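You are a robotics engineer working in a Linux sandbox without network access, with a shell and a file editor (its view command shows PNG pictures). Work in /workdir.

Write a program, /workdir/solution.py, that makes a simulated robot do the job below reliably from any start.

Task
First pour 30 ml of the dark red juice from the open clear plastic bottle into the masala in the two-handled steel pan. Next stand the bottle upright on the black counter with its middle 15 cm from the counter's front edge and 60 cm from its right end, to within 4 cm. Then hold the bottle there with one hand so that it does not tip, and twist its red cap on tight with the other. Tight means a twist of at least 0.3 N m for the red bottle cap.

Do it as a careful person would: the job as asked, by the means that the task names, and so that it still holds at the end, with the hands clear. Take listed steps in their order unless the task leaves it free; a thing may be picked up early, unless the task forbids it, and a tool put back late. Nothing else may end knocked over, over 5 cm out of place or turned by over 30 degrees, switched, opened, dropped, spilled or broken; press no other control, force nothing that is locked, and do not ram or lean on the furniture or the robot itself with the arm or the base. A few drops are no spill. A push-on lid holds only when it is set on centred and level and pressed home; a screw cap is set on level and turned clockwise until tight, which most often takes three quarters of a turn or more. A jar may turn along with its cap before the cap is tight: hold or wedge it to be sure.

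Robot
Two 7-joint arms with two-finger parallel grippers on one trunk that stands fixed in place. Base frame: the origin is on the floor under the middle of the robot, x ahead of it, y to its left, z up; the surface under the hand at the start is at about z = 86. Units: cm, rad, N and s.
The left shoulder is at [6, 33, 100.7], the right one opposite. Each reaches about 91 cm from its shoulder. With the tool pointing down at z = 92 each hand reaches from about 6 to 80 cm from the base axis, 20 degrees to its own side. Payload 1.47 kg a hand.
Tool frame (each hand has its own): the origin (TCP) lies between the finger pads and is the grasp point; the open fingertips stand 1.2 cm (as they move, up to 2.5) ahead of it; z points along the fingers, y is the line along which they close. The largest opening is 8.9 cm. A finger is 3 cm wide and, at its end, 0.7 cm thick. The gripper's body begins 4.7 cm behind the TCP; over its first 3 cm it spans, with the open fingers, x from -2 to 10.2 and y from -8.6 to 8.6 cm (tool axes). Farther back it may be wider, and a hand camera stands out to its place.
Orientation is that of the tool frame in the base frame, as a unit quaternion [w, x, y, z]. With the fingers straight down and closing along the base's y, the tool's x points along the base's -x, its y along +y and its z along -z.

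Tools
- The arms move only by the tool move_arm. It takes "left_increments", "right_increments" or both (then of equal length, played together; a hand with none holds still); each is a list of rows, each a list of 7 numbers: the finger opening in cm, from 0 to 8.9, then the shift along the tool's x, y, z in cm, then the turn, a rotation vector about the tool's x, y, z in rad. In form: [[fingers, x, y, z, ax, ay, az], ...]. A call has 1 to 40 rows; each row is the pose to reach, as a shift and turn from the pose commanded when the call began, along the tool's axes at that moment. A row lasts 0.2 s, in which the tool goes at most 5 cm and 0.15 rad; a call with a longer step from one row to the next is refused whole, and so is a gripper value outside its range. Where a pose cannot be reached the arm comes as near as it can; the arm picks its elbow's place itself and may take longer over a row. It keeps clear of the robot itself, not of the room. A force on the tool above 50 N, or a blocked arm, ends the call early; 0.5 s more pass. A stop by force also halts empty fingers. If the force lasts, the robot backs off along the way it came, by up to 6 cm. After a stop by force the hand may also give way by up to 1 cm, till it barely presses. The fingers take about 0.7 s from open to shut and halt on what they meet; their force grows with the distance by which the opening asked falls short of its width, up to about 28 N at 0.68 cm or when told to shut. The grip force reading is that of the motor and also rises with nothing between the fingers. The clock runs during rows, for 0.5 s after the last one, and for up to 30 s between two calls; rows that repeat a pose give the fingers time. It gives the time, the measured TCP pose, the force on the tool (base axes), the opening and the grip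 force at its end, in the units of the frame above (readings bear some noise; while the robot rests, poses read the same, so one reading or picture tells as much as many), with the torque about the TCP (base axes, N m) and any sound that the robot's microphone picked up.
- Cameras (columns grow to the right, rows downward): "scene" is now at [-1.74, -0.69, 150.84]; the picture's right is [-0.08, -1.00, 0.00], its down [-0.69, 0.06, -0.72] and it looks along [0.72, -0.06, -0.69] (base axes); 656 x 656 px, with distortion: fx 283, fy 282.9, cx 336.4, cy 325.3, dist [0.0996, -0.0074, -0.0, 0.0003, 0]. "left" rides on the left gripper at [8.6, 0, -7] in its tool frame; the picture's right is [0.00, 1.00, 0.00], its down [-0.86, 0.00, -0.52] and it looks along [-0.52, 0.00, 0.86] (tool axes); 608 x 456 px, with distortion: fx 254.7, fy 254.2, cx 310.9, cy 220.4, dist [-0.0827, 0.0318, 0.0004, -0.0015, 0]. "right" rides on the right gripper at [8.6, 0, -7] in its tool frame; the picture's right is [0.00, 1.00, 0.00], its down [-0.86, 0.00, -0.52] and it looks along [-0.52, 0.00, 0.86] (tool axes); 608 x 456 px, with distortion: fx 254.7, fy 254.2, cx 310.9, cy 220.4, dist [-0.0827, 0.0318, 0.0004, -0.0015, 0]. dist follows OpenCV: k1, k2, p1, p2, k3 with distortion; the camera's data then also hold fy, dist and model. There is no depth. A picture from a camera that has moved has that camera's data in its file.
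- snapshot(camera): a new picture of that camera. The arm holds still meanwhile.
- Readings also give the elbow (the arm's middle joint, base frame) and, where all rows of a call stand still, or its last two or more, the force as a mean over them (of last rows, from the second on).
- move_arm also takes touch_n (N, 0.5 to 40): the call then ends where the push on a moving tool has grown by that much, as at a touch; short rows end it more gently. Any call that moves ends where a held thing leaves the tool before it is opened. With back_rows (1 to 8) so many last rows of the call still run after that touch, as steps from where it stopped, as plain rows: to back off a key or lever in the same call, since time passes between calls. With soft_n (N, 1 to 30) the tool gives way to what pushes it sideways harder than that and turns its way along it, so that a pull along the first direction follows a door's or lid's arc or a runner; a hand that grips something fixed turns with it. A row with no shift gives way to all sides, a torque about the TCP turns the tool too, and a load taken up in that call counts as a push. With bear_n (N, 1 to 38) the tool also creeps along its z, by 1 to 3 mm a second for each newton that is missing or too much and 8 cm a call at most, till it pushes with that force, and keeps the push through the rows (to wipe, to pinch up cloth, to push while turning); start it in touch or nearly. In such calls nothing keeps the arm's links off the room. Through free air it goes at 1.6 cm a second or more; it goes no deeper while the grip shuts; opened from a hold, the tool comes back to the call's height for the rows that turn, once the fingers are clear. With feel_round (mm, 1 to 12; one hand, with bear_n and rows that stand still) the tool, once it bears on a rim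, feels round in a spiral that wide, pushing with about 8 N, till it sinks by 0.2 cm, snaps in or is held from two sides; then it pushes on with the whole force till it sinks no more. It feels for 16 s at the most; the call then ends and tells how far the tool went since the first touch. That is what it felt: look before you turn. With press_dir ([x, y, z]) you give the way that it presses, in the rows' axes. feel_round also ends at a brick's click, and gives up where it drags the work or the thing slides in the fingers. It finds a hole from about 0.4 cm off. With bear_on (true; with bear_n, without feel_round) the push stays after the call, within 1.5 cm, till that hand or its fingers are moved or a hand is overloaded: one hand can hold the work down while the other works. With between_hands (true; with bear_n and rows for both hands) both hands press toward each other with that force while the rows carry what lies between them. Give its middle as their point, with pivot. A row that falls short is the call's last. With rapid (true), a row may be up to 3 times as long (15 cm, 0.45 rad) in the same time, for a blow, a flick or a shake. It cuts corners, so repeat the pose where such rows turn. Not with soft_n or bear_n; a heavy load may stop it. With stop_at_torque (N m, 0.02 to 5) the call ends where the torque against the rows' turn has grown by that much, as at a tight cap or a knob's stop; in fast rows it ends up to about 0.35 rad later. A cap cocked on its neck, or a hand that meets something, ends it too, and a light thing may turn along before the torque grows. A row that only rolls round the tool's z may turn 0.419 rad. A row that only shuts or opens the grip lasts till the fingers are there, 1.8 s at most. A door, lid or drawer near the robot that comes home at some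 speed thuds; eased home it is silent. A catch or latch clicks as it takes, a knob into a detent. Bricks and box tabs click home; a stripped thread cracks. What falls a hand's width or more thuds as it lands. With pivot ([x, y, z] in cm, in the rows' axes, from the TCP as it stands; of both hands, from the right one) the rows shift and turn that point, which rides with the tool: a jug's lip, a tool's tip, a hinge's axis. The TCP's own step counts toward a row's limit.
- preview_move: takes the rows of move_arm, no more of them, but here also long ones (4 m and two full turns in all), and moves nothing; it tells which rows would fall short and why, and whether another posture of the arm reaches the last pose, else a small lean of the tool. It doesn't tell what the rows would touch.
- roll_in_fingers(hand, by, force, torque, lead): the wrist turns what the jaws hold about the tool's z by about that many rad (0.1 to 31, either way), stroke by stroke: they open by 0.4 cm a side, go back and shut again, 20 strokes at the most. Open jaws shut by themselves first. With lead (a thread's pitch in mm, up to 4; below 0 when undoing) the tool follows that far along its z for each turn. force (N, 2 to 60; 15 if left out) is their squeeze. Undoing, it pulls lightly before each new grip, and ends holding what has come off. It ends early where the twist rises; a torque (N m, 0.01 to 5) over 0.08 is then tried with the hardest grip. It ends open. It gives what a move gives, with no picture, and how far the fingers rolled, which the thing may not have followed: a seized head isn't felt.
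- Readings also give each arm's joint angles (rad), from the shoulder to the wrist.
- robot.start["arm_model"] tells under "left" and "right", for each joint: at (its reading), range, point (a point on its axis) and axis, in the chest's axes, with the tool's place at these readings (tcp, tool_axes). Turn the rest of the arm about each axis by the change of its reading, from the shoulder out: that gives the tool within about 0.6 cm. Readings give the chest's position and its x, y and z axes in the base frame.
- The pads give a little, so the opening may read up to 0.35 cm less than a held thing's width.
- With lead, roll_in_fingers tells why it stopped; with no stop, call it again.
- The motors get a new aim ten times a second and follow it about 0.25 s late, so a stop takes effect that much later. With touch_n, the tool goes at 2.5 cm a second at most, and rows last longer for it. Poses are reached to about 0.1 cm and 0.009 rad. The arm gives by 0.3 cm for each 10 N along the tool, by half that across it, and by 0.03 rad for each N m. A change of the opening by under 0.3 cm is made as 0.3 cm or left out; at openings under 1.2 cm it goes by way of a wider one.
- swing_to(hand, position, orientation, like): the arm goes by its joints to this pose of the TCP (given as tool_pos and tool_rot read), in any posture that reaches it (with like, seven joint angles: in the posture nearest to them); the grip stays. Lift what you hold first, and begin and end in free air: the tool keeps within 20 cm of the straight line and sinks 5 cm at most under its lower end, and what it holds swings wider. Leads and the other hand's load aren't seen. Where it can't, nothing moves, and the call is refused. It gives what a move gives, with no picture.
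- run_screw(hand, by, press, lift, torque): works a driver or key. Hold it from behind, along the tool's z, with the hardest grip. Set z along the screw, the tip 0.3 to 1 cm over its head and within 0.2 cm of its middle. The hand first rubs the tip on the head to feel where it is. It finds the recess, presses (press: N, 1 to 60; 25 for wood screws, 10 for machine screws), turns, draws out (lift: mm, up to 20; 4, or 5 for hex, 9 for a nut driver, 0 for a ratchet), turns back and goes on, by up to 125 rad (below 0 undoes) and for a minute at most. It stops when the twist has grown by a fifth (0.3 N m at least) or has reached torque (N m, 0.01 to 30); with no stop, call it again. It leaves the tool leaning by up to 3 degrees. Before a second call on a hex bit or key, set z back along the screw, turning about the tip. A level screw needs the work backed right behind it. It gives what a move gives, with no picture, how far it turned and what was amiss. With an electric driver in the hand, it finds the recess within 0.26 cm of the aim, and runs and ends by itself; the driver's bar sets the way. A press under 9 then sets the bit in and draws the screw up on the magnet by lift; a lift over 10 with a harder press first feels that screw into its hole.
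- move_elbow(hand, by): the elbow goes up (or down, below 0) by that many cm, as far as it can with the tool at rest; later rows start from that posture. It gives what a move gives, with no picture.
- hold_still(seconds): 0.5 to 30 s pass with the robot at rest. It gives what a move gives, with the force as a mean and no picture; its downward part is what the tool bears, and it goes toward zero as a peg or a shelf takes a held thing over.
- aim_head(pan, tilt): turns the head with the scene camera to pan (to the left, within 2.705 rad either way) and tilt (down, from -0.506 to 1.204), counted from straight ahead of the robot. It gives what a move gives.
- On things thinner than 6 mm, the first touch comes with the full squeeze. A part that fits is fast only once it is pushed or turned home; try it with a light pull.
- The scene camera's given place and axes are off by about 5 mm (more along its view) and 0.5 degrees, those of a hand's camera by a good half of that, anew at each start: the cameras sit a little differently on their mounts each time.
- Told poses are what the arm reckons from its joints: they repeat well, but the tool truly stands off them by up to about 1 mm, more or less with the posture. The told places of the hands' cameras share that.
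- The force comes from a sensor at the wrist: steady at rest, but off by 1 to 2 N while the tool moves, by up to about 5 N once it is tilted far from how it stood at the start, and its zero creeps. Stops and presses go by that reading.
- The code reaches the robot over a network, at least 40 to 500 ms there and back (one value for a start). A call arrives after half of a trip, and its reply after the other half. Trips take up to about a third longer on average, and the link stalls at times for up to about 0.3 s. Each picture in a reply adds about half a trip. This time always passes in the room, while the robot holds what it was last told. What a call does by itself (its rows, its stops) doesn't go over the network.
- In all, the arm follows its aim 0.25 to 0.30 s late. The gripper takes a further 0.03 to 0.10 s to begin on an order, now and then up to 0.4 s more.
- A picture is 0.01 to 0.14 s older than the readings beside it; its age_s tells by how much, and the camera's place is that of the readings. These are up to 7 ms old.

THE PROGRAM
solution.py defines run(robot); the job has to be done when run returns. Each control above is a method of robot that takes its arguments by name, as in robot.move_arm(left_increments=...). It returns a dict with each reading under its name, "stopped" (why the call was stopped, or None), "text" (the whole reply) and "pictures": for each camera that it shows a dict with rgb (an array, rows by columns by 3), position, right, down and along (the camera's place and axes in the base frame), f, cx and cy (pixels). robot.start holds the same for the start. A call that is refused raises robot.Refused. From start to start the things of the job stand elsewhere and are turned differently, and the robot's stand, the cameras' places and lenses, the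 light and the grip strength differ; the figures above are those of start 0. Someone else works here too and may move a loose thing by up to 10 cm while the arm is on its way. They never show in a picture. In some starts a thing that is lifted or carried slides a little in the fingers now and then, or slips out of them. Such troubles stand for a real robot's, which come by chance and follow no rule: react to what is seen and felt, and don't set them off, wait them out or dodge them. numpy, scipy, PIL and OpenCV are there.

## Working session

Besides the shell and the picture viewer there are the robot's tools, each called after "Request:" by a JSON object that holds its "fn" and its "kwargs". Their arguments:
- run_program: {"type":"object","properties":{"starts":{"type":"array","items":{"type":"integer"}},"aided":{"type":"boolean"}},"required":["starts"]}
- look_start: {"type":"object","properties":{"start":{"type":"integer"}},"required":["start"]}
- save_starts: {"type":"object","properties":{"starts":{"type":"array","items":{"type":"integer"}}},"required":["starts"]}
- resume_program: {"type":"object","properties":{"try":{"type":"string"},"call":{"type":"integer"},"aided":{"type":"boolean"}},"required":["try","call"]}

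Start 0 reads:
time: 0.0
left_tool_pos: [33.14, 20.78, 123.64]
left_tool_rot: [0.001, 0.0, 1.0, 0.001]
left_ft_force: [0.0, 0.0, 0.0]
left_torque: [0.0, 0.0, 0.0]
left_gripper_width: 8.88
left_gripper_force: 0.2
left_joint angles: [0.969, -0.471, -0.326, 1.655, -0.159, 1.932, -2.522]
left_elbow: [2.42, 41.21, 129.11]
right_tool_pos: [37.04, -12.72, 118.35]
right_tool_rot: [0.0, 0.001, 1.0, 0.0]
right_ft_force: [0.0, 0.0, 0.0]
right_torque: [0.0, 0.0, 0.0]
right_gripper_width: 8.88
right_gripper_force: 0.1
right_joint angles: [0.991, -0.307, -0.316, 1.709, -0.094, 1.724, -2.466]
right_elbow: [5.11, -37.31, 130.1]
chest position: [0.01, -0.01, 100.69]
chest axes: [[1.0, -0.0002, 0.0], [0.0002, 1.0, 0.0], [0.0, 0.0, 1.0]]
head pan, tilt: [-0.08, 0.763]
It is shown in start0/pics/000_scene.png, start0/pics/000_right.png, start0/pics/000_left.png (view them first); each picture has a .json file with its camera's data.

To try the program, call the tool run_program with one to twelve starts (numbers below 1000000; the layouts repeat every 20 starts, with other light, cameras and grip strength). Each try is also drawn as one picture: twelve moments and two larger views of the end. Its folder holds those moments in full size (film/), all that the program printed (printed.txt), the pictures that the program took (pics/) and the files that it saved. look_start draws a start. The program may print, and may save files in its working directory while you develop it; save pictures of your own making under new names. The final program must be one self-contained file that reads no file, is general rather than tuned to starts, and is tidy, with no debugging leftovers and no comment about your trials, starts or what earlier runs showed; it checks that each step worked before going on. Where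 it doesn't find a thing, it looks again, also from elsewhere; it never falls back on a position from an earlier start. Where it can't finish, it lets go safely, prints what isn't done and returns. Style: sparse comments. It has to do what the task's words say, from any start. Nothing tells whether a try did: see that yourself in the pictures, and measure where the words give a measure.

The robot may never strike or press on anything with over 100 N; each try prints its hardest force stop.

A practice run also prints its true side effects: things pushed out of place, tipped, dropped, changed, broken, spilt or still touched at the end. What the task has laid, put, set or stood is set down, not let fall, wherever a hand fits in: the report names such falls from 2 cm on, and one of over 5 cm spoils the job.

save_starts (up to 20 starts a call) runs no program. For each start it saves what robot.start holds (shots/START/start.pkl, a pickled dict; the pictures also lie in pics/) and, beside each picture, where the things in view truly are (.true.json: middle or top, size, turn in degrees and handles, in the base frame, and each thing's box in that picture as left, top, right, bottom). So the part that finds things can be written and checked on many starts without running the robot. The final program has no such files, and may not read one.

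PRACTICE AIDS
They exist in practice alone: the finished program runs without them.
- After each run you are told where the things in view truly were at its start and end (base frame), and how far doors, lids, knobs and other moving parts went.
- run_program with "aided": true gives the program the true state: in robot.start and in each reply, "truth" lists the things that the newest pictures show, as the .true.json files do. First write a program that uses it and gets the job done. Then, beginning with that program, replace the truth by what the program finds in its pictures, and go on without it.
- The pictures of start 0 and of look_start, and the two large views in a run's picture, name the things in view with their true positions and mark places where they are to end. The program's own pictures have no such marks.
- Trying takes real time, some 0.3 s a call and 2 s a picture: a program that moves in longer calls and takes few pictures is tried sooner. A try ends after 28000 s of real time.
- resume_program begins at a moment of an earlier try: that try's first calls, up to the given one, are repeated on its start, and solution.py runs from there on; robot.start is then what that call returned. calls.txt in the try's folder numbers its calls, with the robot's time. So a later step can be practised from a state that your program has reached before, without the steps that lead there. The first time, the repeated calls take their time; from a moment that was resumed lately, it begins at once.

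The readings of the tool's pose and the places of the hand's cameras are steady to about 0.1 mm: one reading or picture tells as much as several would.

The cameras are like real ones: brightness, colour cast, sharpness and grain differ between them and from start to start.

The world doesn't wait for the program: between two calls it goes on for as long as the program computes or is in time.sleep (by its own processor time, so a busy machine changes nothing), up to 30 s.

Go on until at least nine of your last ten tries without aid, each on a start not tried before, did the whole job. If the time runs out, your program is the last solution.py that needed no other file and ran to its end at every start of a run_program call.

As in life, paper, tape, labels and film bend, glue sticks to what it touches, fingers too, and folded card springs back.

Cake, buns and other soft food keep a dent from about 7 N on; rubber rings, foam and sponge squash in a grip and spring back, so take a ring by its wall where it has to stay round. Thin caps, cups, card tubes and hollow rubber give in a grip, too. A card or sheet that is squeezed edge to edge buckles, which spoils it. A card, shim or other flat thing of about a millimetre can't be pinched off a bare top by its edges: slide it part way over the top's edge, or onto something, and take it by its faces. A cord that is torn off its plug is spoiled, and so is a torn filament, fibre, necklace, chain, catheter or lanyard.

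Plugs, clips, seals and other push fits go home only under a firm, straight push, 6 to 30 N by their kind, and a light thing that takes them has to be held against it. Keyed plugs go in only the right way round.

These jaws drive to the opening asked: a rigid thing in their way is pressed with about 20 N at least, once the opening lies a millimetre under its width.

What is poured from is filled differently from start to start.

```bash
cd /workdir; ls -laR . | head -50; cat start0/pics/*.json; nproc; free -g; python3 -c "import cv2, scipy, numpy; print(cv2.__version__, scipy.__version__, numpy.__version__)"
```

```text
.:
total 16
drwxr-xr-x  4 agent agent 4096 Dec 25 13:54 .
drwxr-xr-x 22 root  root  4096 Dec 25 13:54 ..
drwxr-xr-x  2 agent agent 4096 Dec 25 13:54 pics
drwxr-xr-x  3 agent agent 4096 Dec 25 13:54 start0

./pics:
total 8
drwxr-xr-x 2 agent agent 4096 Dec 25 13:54 .
drwxr-xr-x 4 agent agent 4096 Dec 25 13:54 ..

./start0:
total 12
drwxr-xr-x 3 agent agent 4096 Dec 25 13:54 .
drwxr-xr-x 4 agent agent 4096 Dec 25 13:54 ..
drwxr-xr-x 2 agent agent 4096 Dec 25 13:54 pics

./start0/pics:
total 1296
drwxr-xr-x 2 agent agent   4096 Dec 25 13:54 .
drwxr-xr-x 3 agent agent   4096 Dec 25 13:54 ..
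-rw-r--r-- 1 agent agent    270 Jan  1  1970 000_left.json
-rw-r--r-- 1 agent agent 381108 Jan  1  1970 000_left.png
-rw-r--r-- 1 agent agent    275 Jan  1  1970 000_right.json
-rw-r--r-- 1 agent agent 381362 Jan  1  1970 000_right.png
-rw-r--r-- 1 agent agent    270 Jan  1  1970 000_scene.json
-rw-r--r-- 1 agent agent 532812 Jan  1  1970 000_scene.png
{"position": [24.59, 20.79, 130.59], "right": [0.0004, 1.0, 0.0014], "down": [0.8558, -0.001, 0.5173], "along": [0.5173, 0.001, -0.8558], "f": 254.7, "cx": 310.9, "cy": 220.4, "fy": 254.2, "dist": [-0.0827, 0.0318, 0.0004, -0.0015, 0], "model": "radial", "age_s": 0.041}{"position": [28.36, -12.79, 125.29], "right": [0.0025, 1.0, -0.0007], "down": [0.8562, -0.0017, 0.5167], "along": [0.5167, -0.0019, -0.8562], "f": 254.7, "cx": 310.9, "cy": 220.4, "fy": 254.2, "dist": [-0.0827, 0.0318, 0.0004, -0.0015, 0], "model": "radial", "age_s": 0.048}{"position": [-1.74, -0.69, 150.84], "right": [-0.0811, -0.9967, 0.0], "down": [-0.6885, 0.056, -0.723], "along": [0.7207, -0.0586, -0.6908], "f": 283.0, "cx": 336.4, "cy": 325.3, "fy": 282.9, "dist": [0.0996, -0.0074, -0.0, 0.0003, 0], "model": "radial", "age_s": 0.02}2
               total        used        free      shared  buff/cache   available
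Mem:               3           0           3           0           0           3
Swap:              0           0           0
4.12.0 1.16.1 2.3.5
```

View /workdir/start0/pics/000_scene.png

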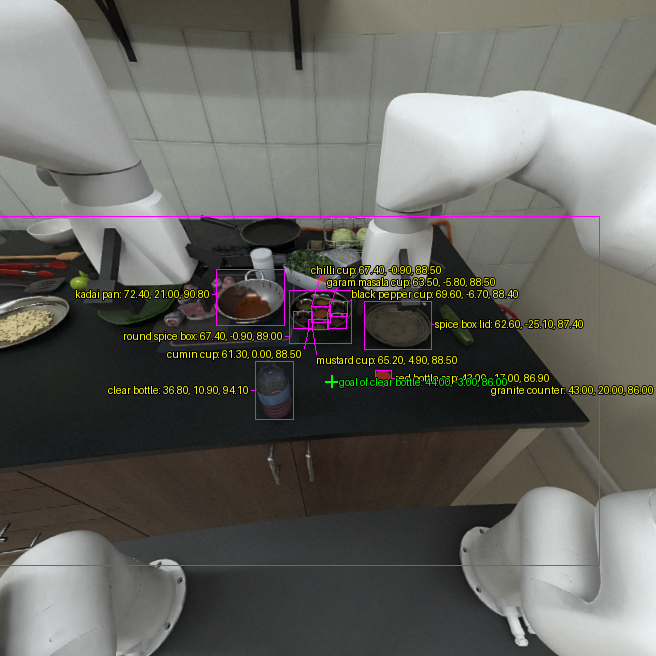

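View /workdir/start0/pics/000_right.png

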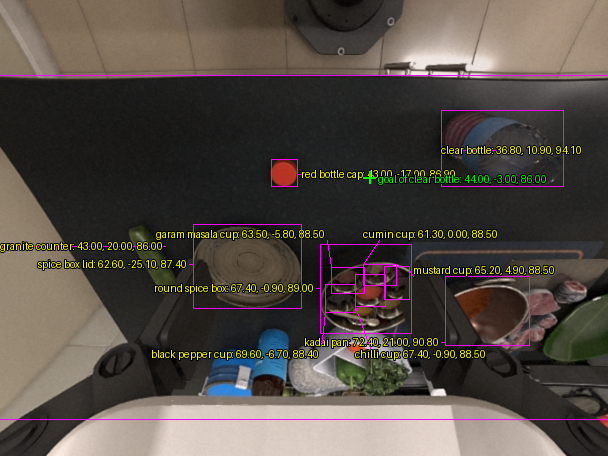

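View /workdir/start0/pics/000_left.png

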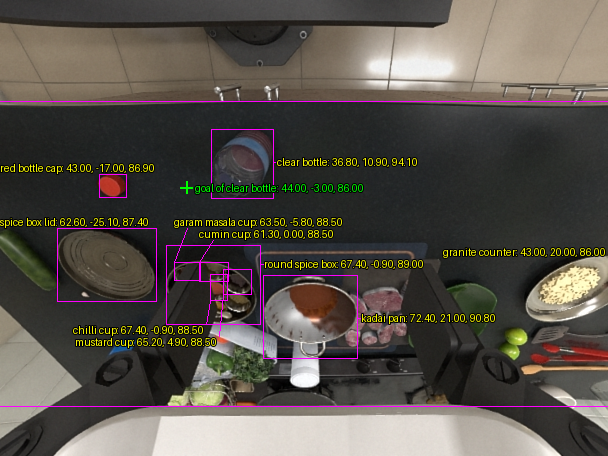

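Request:
{"fn": "save_starts", "kwargs": {"starts": [0,1,2,3,4,5,6,7,8,9,10,11,12,13,14,15,16,17,18,19]}}

```text
shots/0: start.pkl, pics/000_scene.true.json, pics/000_right.true.json, pics/000_left.true.json
shots/1: start.pkl, pics/000_scene.true.json, pics/000_right.true.json, pics/000_left.true.json
shots/2: start.pkl, pics/000_scene.true.json, pics/000_right.true.json, pics/000_left.true.json
shots/3: start.pkl, pics/000_scene.true.json, pics/000_right.true.json, pics/000_left.true.json
shots/4: start.pkl, pics/000_scene.true.json, pics/000_right.true.json, pics/000_left.true.json
shots/5: start.pkl, pics/000_scene.true.json, pics/000_right.true.json, pics/000_left.true.json
shots/6: start.pkl, pics/000_scene.true.json, pics/000_right.true.json, pics/000_left.true.json
shots/7: start.pkl, pics/000_scene.true.json, pics/000_right.true.json, pics/000_left.true.json
shots/8: start.pkl, pics/000_scene.true.json, pics/000_right.true.json, pics/000_left.true.json
shots/9: start.pkl, pics/000_scene.true.json, pics/000_right.true.json, pics/000_left.true.json
shots/10: start.pkl, pics/000_scene.true.json, pics/000_right.true.json, pics/000_left.true.json
shots/11: start.pkl, pics/000_scene.true.json, pics/000_right.true.json, pics/000_left.true.json
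shots/12: start.pkl, pics/000_scene.true.json, pics/000_right.true.json, pics/000_left.true.json
shots/13: start.pkl, pics/000_scene.true.json, pics/000_right.true.json, pics/000_left.true.json
shots/14: start.pkl, pics/000_scene.true.json, pics/000_right.true.json, pics/000_left.true.json
shots/15: start.pkl, pics/000_scene.true.json, pics/000_right.true.json, pics/000_left.true.json
shots/16: start.pkl, pics/000_scene.true.json, pics/000_right.true.json, pics/000_left.true.json
shots/17: start.pkl, pics/000_scene.true.json, pics/000_right.true.json, pics/000_left.true.json
shots/18: start.pkl, pics/000_scene.true.json, pics/000_right.true.json, pics/000_left.true.json
shots/19: start.pkl, pics/000_scene.true.json, pics/000_right.true.json, pics/000_left.true.json
```

```bash
cd /workdir; ls shots/0/pics; cat shots/0/pics/000_scene.true.json; echo; python3 -c "
import pickle
s=pickle.load(open('shots/0/start.pkl','rb'))
for k,v in s.items():
    if k=='pictures':
        for c,p in v.items(): print(c,{a:(b if a!='rgb' else b.shape) for a,b in p.items()})
    else: print(k,':',v)
"
```

```text
000_left.json
000_left.png
000_left.true.json
000_right.json
000_right.png
000_right.true.json
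000_scene.json
000_scene.png
000_scene.true.json
{"time_s": 0.0, "things": [{"name": "clear bottle", "centre": [36.8, 10.9, 94.1], "size": [7.2, 7.2, 16.3], "yaw": -131.0, "tilt": 0, "foot_top_z": [86.0, 102.3], "box": [255, 361, 293, 419]}, {"name": "kadai pan", "centre": [72.4, 21.0, 90.8], "size": [20.7, 28.2, 9.3], "yaw": -90.0, "tilt": 0, "foot_top_z": [86.1, 95.5], "box": [216, 269, 284, 325]}, {"name": "granite counter", "top": [43.0, 20.0, 86.0], "size": [110.0, 24.0], "yaw": -90.0, "box": [-15, 216, 599, 565]}, {"name": "red bottle cap", "centre": [43.0, -17.0, 86.9], "size": [4.0, 4.0, 1.8], "yaw": -90.0, "tilt": 0, "foot_top_z": [86.0, 87.8], "box": [375, 370, 391, 386]}, {"name": "cumin cup", "centre": [61.3, 0.0, 88.5], "size": [6.0, 6.0, 4.0], "yaw": -90.0, "tilt": 1, "foot_top_z": [86.5, 90.5], "box": [308, 319, 328, 329]}, {"name": "garam masala cup", "centre": [63.5, -5.8, 88.5], "size": [6.0, 6.0, 4.0], "yaw": -90.0, "tilt": 1, "foot_top_z": [86.4, 90.5], "box": [327, 313, 346, 328]}, {"name": "spice box lid", "centre": [62.6, -25.1, 87.4], "size": [20.6, 20.6, 2.7], "yaw": -90.0, "tilt": 0, "foot_top_z": [86.0, 88.7], "box": [364, 301, 431, 349]}, {"name": "chilli cup", "centre": [67.4, -0.9, 88.5], "size": [6.0, 6.0, 4.0], "yaw": -90.0, "tilt": 1, "foot_top_z": [86.5, 90.5], "box": [311, 306, 330, 322]}, {"name": "round spice box", "centre": [67.4, -0.9, 89.0], "size": [19.6, 19.6, 5.8], "yaw": -90.0, "tilt": 1, "foot_top_z": [86.0, 92.0], "box": [289, 290, 351, 343]}, {"name": "mustard cup", "centre": [65.2, 4.9, 88.5], "size": [6.0, 6.0, 4.0], "yaw": -90.0, "tilt": 1, "foot_top_z": [86.5, 90.6], "box": [293, 311, 312, 328]}, {"name": "black pepper cup", "centre": [69.6, -6.7, 88.4], "size": [6.0, 6.0, 4.0], "yaw": -90.0, "tilt": 1, "foot_top_z": [86.4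, 90.5], "box": [329, 301, 347, 316]}]}
stopped : None
text : time: 0.0
left_tool_pos: [33.14, 20.78, 123.64]
left_tool_rot: [0.001, 0.0, 1.0, 0.001]
left_ft_force: [0.0, 0.0, 0.0]
left_torque: [0.0, 0.0, 0.0]
left_gripper_width: 8.88
left_gripper_force: 0.2
left_joint angles: [0.969, -0.471, -0.326, 1.655, -0.159, 1.932, -2.522]
left_elbow: [2.42, 41.21, 129.11]
right_tool_pos: [37.04, -12.72, 118.35]
right_tool_rot: [0.0, 0.001, 1.0, 0.0]
right_ft_force: [0.0, 0.0, 0.0]
right_torque: [0.0, 0.0, 0.0]
right_gripper_width: 8.88
right_gripper_force: 0.1
right_joint angles: [0.991, -0.307, -0.316, 1.709, -0.094, 1.724, -2.466]
right_elbow: [5.11, -37.31, 130.1]
chest position: [0.01, -0.01, 100.69]
chest axes: [[1.0, -0.0002, 0.0], [0.0002, 1.0, 0.0], [0.0, 0.0, 1.0]]
head pan, tilt: [-0.08, 0.763]
time : 0.0
left_tool_pos : [33.14, 20.78, 123.64]
left_tool_rot : [0.001, 0.0, 1.0, 0.001]
left_ft_force : [0.0, 0.0, 0.0]
left_torque : [0.0, 0.0, 0.0]
left_gripper_width : 8.88
left_gripper_force : 0.2
left_joint angles : [0.969, -0.471, -0.326, 1.655, -0.159, 1.932, -2.522]
left_elbow : [2.42, 41.21, 129.11]
right_tool_pos : [37.04, -12.72, 118.35]
right_tool_rot : [0.0, 0.001, 1.0, 0.0]
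right_ft_force : [0.0, 0.0, 0.0]
right_torque : [0.0, 0.0, 0.0]
right_gripper_width : 8.88
right_gripper_force : 0.1
right_joint angles : [0.991, -0.307, -0.316, 1.709, -0.094, 1.724, -2.466]
right_elbow : [5.11, -37.31, 130.1]
chest position : [0.01, -0.01, 100.69]
chest axes : [[1.0, -0.0002, 0.0], [0.0002, 1.0, 0.0], [0.0, 0.0, 1.0]]
head pan, tilt : [-0.08, 0.763]
scene {'position': array([ -1.74,  -0.69, 150.84]), 'right': array([-0.0811, -0.9967,  0.    ]), 'down': array([-0.6885,  0.056 , -0.723 ]), 'along': array([ 0.7207, -0.0586, -0.6908]), 'f': 283.0, 'cx': 336.4, 'cy': 325.3, 'fy': 282.9, 'dist': array([ 0.0996, -0.0074, -0.    ,  0.0003,  0.    ]), 'model': 'radial', 'age_s': 0.02, 'rgb': (656, 656, 3)}
right {'position': array([ 28.36, -12.79, 125.29]), 'right': array([ 2.5e-03,  1.0e+00, -7.0e-04]), 'down': array([ 0.8562, -0.0017,  0.5167]), 'along': array([ 0.5167, -0.0019, -0.8562]), 'f': 254.7, 'cx': 310.9, 'cy': 220.4, 'fy': 254.2, 'dist': array([-0.0827,  0.0318,  0.0004, -0.0015,  0.    ]), 'model': 'radial', 'age_s': 0.048, 'rgb': (456, 608, 3)}
left {'position': array([ 24.59,  20.79, 130.59]), 'right': array([4.0e-04, 1.0e+00, 1.4e-03]), 'down': array([ 0.8558, -0.001 ,  0.5173]), 'along': array([ 0.5173,  0.001 , -0.8558]), 'f': 254.7, 'cx': 310.9, 'cy': 220.4, 'fy': 254.2, 'dist': array([-0.0827,  0.0318,  0.0004, -0.0015,  0.    ]), 'model': 'radial', 'age_s': 0.041, 'rgb': (456, 608, 3)}
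arm_model : {'left': {'at': [0.96779, -0.47072, -0.3255, 1.65527, -0.1583, 1.9319, -2.52148], 'range': [[-3.05433, 3.05433], [-2.02458, 2.05949], [-3.05433, 3.05433], [-0.05236, 3.15905], [-3.05433, 3.05433], [-1.65806, 3.10669], [-3.05433, 3.05433]], 'point': [[6.0, 33.0, 0.0], [6.0, 33.0, 0.0], [-1.53, 43.94, 26.11], [2.36, 41.24, 28.37], [26.94, 25.16, 47.62], [26.94, 25.16, 47.62], [33.14, 20.78, 37.92]], 'axis': [[0.0, 0.0, -1.0], [0.8237, 0.5671, 0.0], [0.2571, -0.3735, -0.8913], [0.6187, 0.7721, -0.145], [-0.7614, 0.5439, -0.3529], [0.5805, 0.8143, 0.0026], [-0.0011, -0.0024, 1.0]], 'slides': [False, False, False, False, False, False, False], 'tcp': [33.16, 20.81, 22.94], 'tool_axes': [[-1.0, -0.0009, -0.0011], [-0.0009, 1.0, 0.0024], [0.0011, 0.0024, -1.0]]}, 'right': {'at': [0.99065, -0.30665, -0.31521, 1.70868, -0.09477, 1.72369, -2.46563], 'range': [[-3.05433, 3.05433], [-2.02458, 2.05949], [-3.05433, 3.05433], [-0.05236, 3.15905], [-3.05433, 3.05433], [-1.65806, 3.10669], [-3.05433, 3.05433]], 'point': [[6.0, -33.0, 0.0], [6.0, -33.0, 0.0], [1.15, -40.4, 27.93], [5.12, -37.31, 29.44], [31.09, -17.48, 42.31], [31.09, -17.48, 42.31], [37.03, -12.72, 32.62]], 'axis': [[0.0, 0.0, 1.0], [-0.8364, 0.5481, 0.0], [-0.1654, -0.2525, 0.9534], [-0.6332, 0.7683, 0.0936], [0.7716, 0.6174, 0.1532], [-0.6247, 0.7808, 0.0001], [0.0006, 0.0006, -1.0]], 'slides': [False, False, False, False, False, False, False], 'tcp': [37.03, -12.71, 17.64], 'tool_axes': [[-1.0, 0.0011, -0.0006], [0.0011, 1.0, 0.0006], [0.0006, 0.0006, -1.0]]}}
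```

View /workdir/shots/0/pics/000_scene.png

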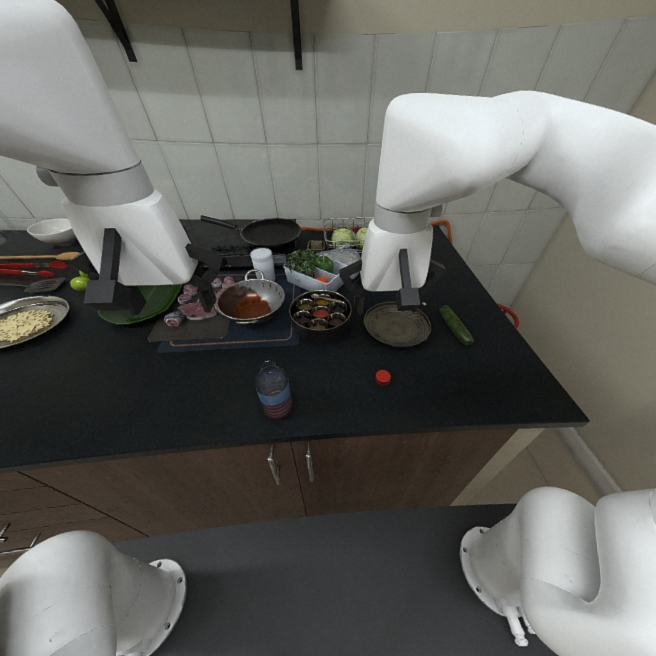

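```bash
cd /workdir; cat > survey.py <<'E'
import pickle, json, numpy as np
for i in range(20):
    s=pickle.load(open(f'shots/{i}/start.pkl','rb'))
    th={}
    for c in ['scene','left','right']:
        for t in json.load(open(f'shots/{i}/pics/000_{c}.true.json'))['things']:
            th[t['name']]=t
    print(i, 'L',s['left_tool_pos'],s['left_tool_rot'],'R',s['right_tool_pos'],s['right_tool_rot'],s['head pan, tilt'], s['chest position'], s['chest axes'][0])
    for n in ['clear bottle','red bottle cap','kadai pan','granite counter','round spice box','spice box lid']:
        t=th.get(n)
        if t: print('    ',n,t.get('centre',t.get('top')),t['size'],t['yaw'],t.get('foot_top_z'))
        else: print('    ',n,None)
    print('    others',[k for k in th if k not in ['clear bottle','red bottle cap','kadai pan','granite counter','round spice box','spice box lid'] and 'cup' not in k])
E
python3 survey.py
python3 - <<'E'
from PIL import Image
for k in range(0,20,4):
    W=Image.new('RGB',(1312,1312))
    for j in range(4):
        W.paste(Image.open(f'/workdir/shots/{k+j}/pics/000_scene.png'),((j%2)*656,(j//2)*656))
    W.save(f'/tmp/m{k}.png')
E
```

```text
0 L [33.14, 20.78, 123.64] [0.001, 0.0, 1.0, 0.001] R [37.04, -12.72, 118.35] [0.0, 0.001, 1.0, 0.0] [-0.08, 0.763] [0.01, -0.01, 100.69] [1.0, -0.0002, 0.0]
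     clear bottle [36.8, 10.9, 94.1] [7.2, 7.2, 16.3] -131.0 [86.0, 102.3]
     red bottle cap [43.0, -17.0, 86.9] [4.0, 4.0, 1.8] -90.0 [86.0, 87.8]
     kadai pan [72.4, 21.0, 90.8] [20.7, 28.2, 9.3] -90.0 [86.1, 95.5]
     granite counter [43.0, 20.0, 86.0] [110.0, 24.0] -90.0 None
     round spice box [67.4, -0.9, 89.0] [19.6, 19.6, 5.8] -90.0 [86.0, 92.0]
     spice box lid [62.6, -25.1, 87.4] [20.6, 20.6, 2.7] -90.0 [86.0, 88.7]
    others []
1 L [34.54, 18.51, 116.53] [0.0, 0.0, 1.0, 0.0] R [31.2, -7.3, 125.93] [0.0, 0.0, 1.0, 0.0] [0.093, 0.918] [0.01, 0.0, 100.7] [1.0, 0.0, 0.0]
     clear bottle [44.1, 11.9, 94.1] [7.2, 7.2, 16.3] -38.0 [86.0, 102.3]
     red bottle cap [43.0, -12.0, 86.9] [4.0, 4.0, 1.8] -90.0 [86.0, 87.8]
     kadai pan [72.4, 26.0, 90.8] [20.7, 28.2, 9.3] -90.0 [86.1, 95.5]
     granite counter [43.0, 25.0, 86.0] [110.0, 24.0] -90.0 None
     round spice box None
     spice box lid None
    others []
2 L [34.12, 19.19, 121.71] [0.0, 0.0, 1.0, 0.0] R [35.85, -15.74, 121.73] [-0.001, 0.002, 1.0, 0.0] [-0.009, 0.895] [0.01, -0.0, 100.7] [1.0, 0.0, 0.0]
     clear bottle [37.6, 4.4, 94.1] [7.2, 7.2, 16.3] 154.0 [86.0, 102.3]
     red bottle cap [48.0, -17.0, 86.9] [4.0, 4.0, 1.8] -90.0 [86.0, 87.8]
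     kadai pan [77.4, 21.0, 90.8] [20.7, 28.2, 9.3] -90.0 [86.1, 95.5]
     granite counter [48.0, 20.0, 86.0] [110.0, 24.0] -90.0 None
     round spice box None
     spice box lid None
    others []
3 L [34.49, 18.57, 120.12] [0.0, 0.0, 1.0, 0.0] R [30.88, -8.36, 125.7] [0.0, -0.001, 1.0, 0.0] [0.215, 0.897] [-0.01, -0.0, 100.7] [1.0, -0.0002, 0.0]
     clear bottle [45.0, 10.6, 94.1] [7.2, 7.2, 16.3] 173.0 [86.0, 102.3]
     red bottle cap [38.0, -22.0, 86.9] [4.0, 4.0, 1.8] -90.0 [86.0, 87.8]
     kadai pan [67.4, 16.0, 90.8] [20.7, 28.2, 9.3] -90.0 [86.1, 95.5]
     granite counter [38.0, 15.0, 86.0] [110.0, 24.0] -90.0 None
     round spice box None
     spice box lid None
    others []
4 L [31.16, 7.18, 124.08] [0.001, 0.001, 1.0, 0.0] R [32.02, -22.51, 126.1] [0.0, 0.0, 1.0, 0.001] [0.168, 0.709] [0.0, 0.0, 100.71] [1.0, -0.0002, 0.0]
     clear bottle [36.7, -7.2, 94.1] [7.2, 7.2, 16.3] -88.0 [86.0, 102.3]
     red bottle cap [48.0, -22.0, 86.9] [4.0, 4.0, 1.8] -90.0 [86.0, 87.8]
     kadai pan [77.4, 16.0, 90.8] [20.7, 28.2, 9.3] -90.0 [86.1, 95.5]
     granite counter [48.0, 15.0, 86.0] [110.0, 24.0] -90.0 None
     round spice box None
     spice box lid None
    others []
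5 L [36.77, 13.43, 119.45] [0.0, 0.001, 1.0, 0.0] R [29.45, -12.72, 126.92] [0.0, 0.001, 1.0, 0.0] [0.188, 0.887] [-0.0, 0.01, 100.68] [1.0, -0.0002, 0.0]
     clear bottle [46.4, 6.4, 94.1] [7.2, 7.2, 16.3] 71.0 [86.0, 102.3]
     red bottle cap [48.0, -22.0, 86.9] [4.0, 4.0, 1.8] -90.0 [86.0, 87.8]
     kadai pan [77.4, 16.0, 90.8] [20.7, 28.2, 9.3] -90.0 [86.1, 95.5]
     granite counter [48.0, 15.0, 86.0] [110.0, 24.0] -90.0 None
     round spice box None
     spice box lid None
    others []
6 L [35.55, 16.35, 116.4] [0.0, 0.001, 1.0, 0.0] R [37.94, -9.7, 120.58] [0.001, 0.002, 1.0, 0.0] [-0.126, 0.909] [0.01, 0.02, 100.71] [1.0, -0.0002, 0.0]
     clear bottle [51.7, 12.1, 94.1] [7.2, 7.2, 16.3] -97.0 [86.0, 102.3]
     red bottle cap [43.0, -17.0, 86.9] [4.0, 4.0, 1.8] -90.0 [86.0, 87.8]
     kadai pan [72.4, 21.0, 90.8] [20.7, 28.2, 9.3] -90.0 [86.1, 95.5]
     granite counter [43.0, 20.0, 86.0] [110.0, 24.0] -90.0 None
     round spice box None
     spice box lid [62.6, -25.1, 87.4] [20.6, 20.6, 2.7] -90.0 [86.0, 88.7]
    others []
7 L [31.38, 23.43, 120.48] [0.0, 0.0, 1.0, 0.0] R [30.56, -9.47, 125.92] [0.0, 0.0, 1.0, 0.001] [0.017, 0.817] [-0.01, -0.0, 100.69] [1.0, -0.0002, 0.0]
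     clear bottle [43.2, 11.5, 94.1] [7.2, 7.2, 16.3] -127.0 [86.0, 102.3]
     red bottle cap [43.0, -12.0, 86.9] [4.0, 4.0, 1.8] -90.0 [86.0, 87.8]
     kadai pan [72.4, 26.0, 90.8] [20.7, 28.2, 9.3] -90.0 [86.1, 95.5]
     granite counter [43.0, 25.0, 86.0] [110.0, 24.0] -90.0 None
     round spice box None
     spice box lid None
    others []
8 L [35.55, 16.33, 116.82] [0.0, 0.001, 1.0, 0.0] R [36.31, -14.68, 119.78] [0.0, 0.0, 1.0, 0.001] [-0.134, 0.855] [-0.01, -0.0, 100.69] [1.0, -0.0002, 0.0]
     clear bottle [46.0, 7.8, 94.1] [7.2, 7.2, 16.3] -103.0 [86.0, 102.3]
     red bottle cap [48.0, -17.0, 86.9] [4.0, 4.0, 1.8] -90.0 [86.0, 87.8]
     kadai pan [77.4, 21.0, 90.8] [20.7, 28.2, 9.3] -90.0 [86.1, 95.5]
     granite counter [48.0, 20.0, 86.0] [110.0, 24.0] -90.0 None
     round spice box None
     spice box lid None
    others []
9 L [34.52, 18.54, 118.0] [0.0, 0.0, 1.0, 0.0] R [30.06, -10.99, 126.8] [0.0, 0.0, 1.0, 0.0] [0.035, 0.74] [-0.01, 0.0, 100.7] [1.0, -0.0002, 0.0]
     clear bottle [54.3, 9.8, 94.1] [7.2, 7.2, 16.3] -106.0 [86.0, 102.3]
     red bottle cap [48.0, -17.0, 86.9] [4.0, 4.0, 1.8] -90.0 [86.0, 87.8]
     kadai pan [77.4, 21.0, 90.8] [20.7, 28.2, 9.3] -90.0 [86.1, 95.5]
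     granite counter [48.0, 20.0, 86.0] [110.0, 24.0] -90.0 None
     round spice box None
     spice box lid None
    others []
10 L [36.37, 14.67, 117.99] [0.002, 0.001, 1.0, 0.0] R [34.75, -18.02, 118.12] [0.0, 0.0, 1.0, 0.0] [0.213, 0.951] [0.01, -0.02, 100.7] [1.0, 0.0, 0.0]
     clear bottle [33.8, -2.5, 94.1] [7.2, 7.2, 16.3] 60.0 [86.0, 102.3]
     red bottle cap [43.0, -22.0, 86.9] [4.0, 4.0, 1.8] -90.0 [86.0, 87.8]
     kadai pan [72.4, 16.0, 90.8] [20.7, 28.2, 9.3] -90.0 [86.1, 95.5]
     granite counter [43.0, 15.0, 86.0] [110.0, 24.0] -90.0 None
     round spice box None
     spice box lid [62.6, -30.1, 87.4] [20.6, 20.6, 2.7] -90.0 [86.0, 88.7]
    others []
11 L [33.49, 20.27, 121.29] [0.0, 0.0, 1.0, 0.0] R [37.73, -10.6, 117.36] [0.0, 0.0, 1.0, 0.0] [-0.024, 0.794] [-0.01, 0.0, 100.72] [1.0, -0.0002, 0.0]
     clear bottle [43.3, 7.2, 94.1] [7.2, 7.2, 16.3] -7.0 [86.0, 102.3]
     red bottle cap [43.0, -17.0, 86.9] [4.0, 4.0, 1.8] -90.0 [86.0, 87.8]
     kadai pan [72.4, 21.0, 90.8] [20.7, 28.2, 9.3] -90.0 [86.1, 95.5]
     granite counter [43.0, 20.0, 86.0] [110.0, 24.0] -90.0 None
     round spice box [67.4, -0.9, 89.0] [19.6, 19.6, 5.8] -90.0 [86.0, 92.0]
     spice box lid [62.6, -25.1, 87.4] [20.6, 20.6, 2.7] -90.0 [86.0, 88.7]
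    others []
12 L [32.96, 21.09, 121.57] [0.0, 0.0, 1.0, 0.0] R [38.58, -6.7, 121.42] [0.0, 0.0, 1.0, 0.0] [-0.031, 0.925] [-0.01, 0.01, 100.68] [1.0, -0.0002, 0.0]
     clear bottle [38.3, 14.6, 94.1] [7.2, 7.2, 16.3] -149.0 [86.0, 102.3]
     red bottle cap [48.0, -17.0, 86.9] [4.0, 4.0, 1.8] -90.0 [86.0, 87.8]
     kadai pan [77.4, 21.0, 90.8] [20.7, 28.2, 9.3] -90.0 [86.1, 95.5]
     granite counter [48.0, 20.0, 86.0] [110.0, 24.0] -90.0 None
     round spice box None
     spice box lid None
    others []
13 L [37.14, 27.58, 118.33] [0.0, 0.0, 1.0, 0.0] R [31.75, -4.34, 117.97] [0.0, 0.0, 1.0, 0.0] [0.003, 0.721] [-0.01, -0.01, 100.71] [1.0, 0.0, 0.0]
     clear bottle [38.2, 14.9, 94.1] [7.2, 7.2, 16.3] -177.0 [86.0, 102.3]
     red bottle cap [43.0, -12.0, 86.9] [4.0, 4.0, 1.8] -90.0 [86.0, 87.8]
     kadai pan [72.4, 26.0, 90.8] [20.7, 28.2, 9.3] -90.0 [86.1, 95.5]
     granite counter [43.0, 25.0, 86.0] [110.0, 24.0] -90.0 None
     round spice box None
     spice box lid None
    others []
14 L [35.5, 16.58, 126.09] [0.001, 0.0, 1.0, -0.001] R [34.62, -18.33, 119.12] [0.0, 0.0, 1.0, 0.0] [0.216, 0.824] [0.0, -0.02, 100.7] [1.0, 0.0, 0.0]
     clear bottle [32.8, 3.3, 94.1] [7.2, 7.2, 16.3] 12.0 [86.0, 102.3]
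     red bottle cap [38.0, -22.0, 86.9] [4.0, 4.0, 1.8] -90.0 [86.0, 87.8]
     kadai pan [67.4, 16.0, 90.8] [20.7, 28.2, 9.3] -90.0 [86.1, 95.5]
     granite counter [38.0, 15.0, 86.0] [110.0, 24.0] -90.0 None
     round spice box [62.4, -5.9, 89.0] [19.6, 19.6, 5.8] -90.0 [86.0, 92.0]
     spice box lid [57.6, -30.1, 87.4] [20.6, 20.6, 2.7] -90.0 [86.0, 88.7]
    others []
15 L [37.16, 12.38, 124.65] [0.0, 0.0, 1.0, 0.0] R [35.35, -16.92, 122.76] [0.0, 0.0, 1.0, 0.0] [0.188, 0.901] [0.0, -0.01, 100.69] [1.0, 0.0, 0.0]
     clear bottle [49.4, 6.4, 94.1] [7.2, 7.2, 16.3] -32.0 [86.0, 102.3]
     red bottle cap [43.0, -22.0, 86.9] [4.0, 4.0, 1.8] -90.0 [86.0, 87.8]
     kadai pan [72.4, 16.0, 90.8] [20.7, 28.2, 9.3] -90.0 [86.1, 95.5]
     granite counter [43.0, 15.0, 86.0] [110.0, 24.0] -90.0 None
     round spice box None
     spice box lid None
    others []
16 L [33.44, 20.4, 126.29] [0.0, 0.0, 1.0, 0.0] R [37.02, -12.72, 121.77] [0.0, 0.0, 1.0, 0.0] [0.211, 0.918] [0.0, 0.02, 100.69] [1.0, -0.0002, 0.0]
     clear bottle [32.2, 9.0, 94.1] [7.2, 7.2, 16.3] -174.0 [86.0, 102.3]
     red bottle cap [43.0, -22.0, 86.9] [4.0, 4.0, 1.8] -90.0 [86.0, 87.8]
     kadai pan [72.4, 16.0, 90.8] [20.7, 28.2, 9.3] -90.0 [86.1, 95.5]
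     granite counter [43.0, 15.0, 86.0] [110.0, 24.0] -90.0 None
     round spice box None
     spice box lid None
    others []
17 L [35.51, 16.33, 124.23] [0.0, 0.0, 1.0, 0.001] R [33.15, -20.83, 119.74] [0.0, 0.0, 1.0, 0.0] [-0.002, 0.82] [-0.01, -0.01, 100.72] [1.0, 0.0, 0.0]
     clear bottle [32.7, -5.7, 94.1] [7.2, 7.2, 16.3] 9.0 [86.0, 102.3]
     red bottle cap [43.0, -17.0, 86.9] [4.0, 4.0, 1.8] -90.0 [86.0, 87.8]
     kadai pan [72.4, 21.0, 90.8] [20.7, 28.2, 9.3] -90.0 [86.1, 95.5]
     granite counter [43.0, 20.0, 86.0] [110.0, 24.0] -90.0 None
     round spice box None
     spice box lid [62.6, -25.1, 87.4] [20.6, 20.6, 2.7] -90.0 [86.0, 88.7]
    others []
18 L [34.05, 19.33, 119.63] [0.0, 0.0, 1.0, 0.0] R [38.69, -5.95, 119.3] [0.0, 0.001, 1.0, 0.001] [0.037, 0.93] [-0.0, 0.01, 100.69] [1.0, -0.0002, 0.0]
     clear bottle [48.6, 17.8, 94.1] [7.2, 7.2, 16.3] 127.0 [86.0, 102.3]
     red bottle cap [48.0, -12.0, 86.9] [4.0, 4.0, 1.8] -90.0 [86.0, 87.8]
     kadai pan [77.4, 26.0, 90.8] [20.7, 28.2, 9.3] -90.0 [86.1, 95.5]
     granite counter [48.0, 25.0, 86.0] [110.0, 24.0] -90.0 None
     round spice box None
     spice box lid None
    others []
19 L [36.5, 14.14, 116.88] [0.0, 0.0, 1.0, 0.0] R [36.38, -14.44, 117.15] [0.0, 0.0, 1.0, 0.0] [-0.093, 0.911] [-0.0, -0.01, 100.73] [1.0, -0.0002, 0.0]
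     clear bottle [35.7, -6.0, 94.1] [7.2, 7.2, 16.3] 41.0 [86.0, 102.3]
     red bottle cap [43.0, -17.0, 86.9] [4.0, 4.0, 1.8] -90.0 [86.0, 87.8]
     kadai pan [72.4, 21.0, 90.8] [20.7, 28.2, 9.3] -90.0 [86.1, 95.5]
     granite counter [43.0, 20.0, 86.0] [110.0, 24.0] -90.0 None
     round spice box [67.4, -0.9, 89.0] [19.6, 19.6, 5.8] -90.0 [86.0, 92.0]
     spice box lid [62.6, -25.1, 87.4] [20.6, 20.6, 2.7] -90.0 [86.0, 88.7]
    others []
```

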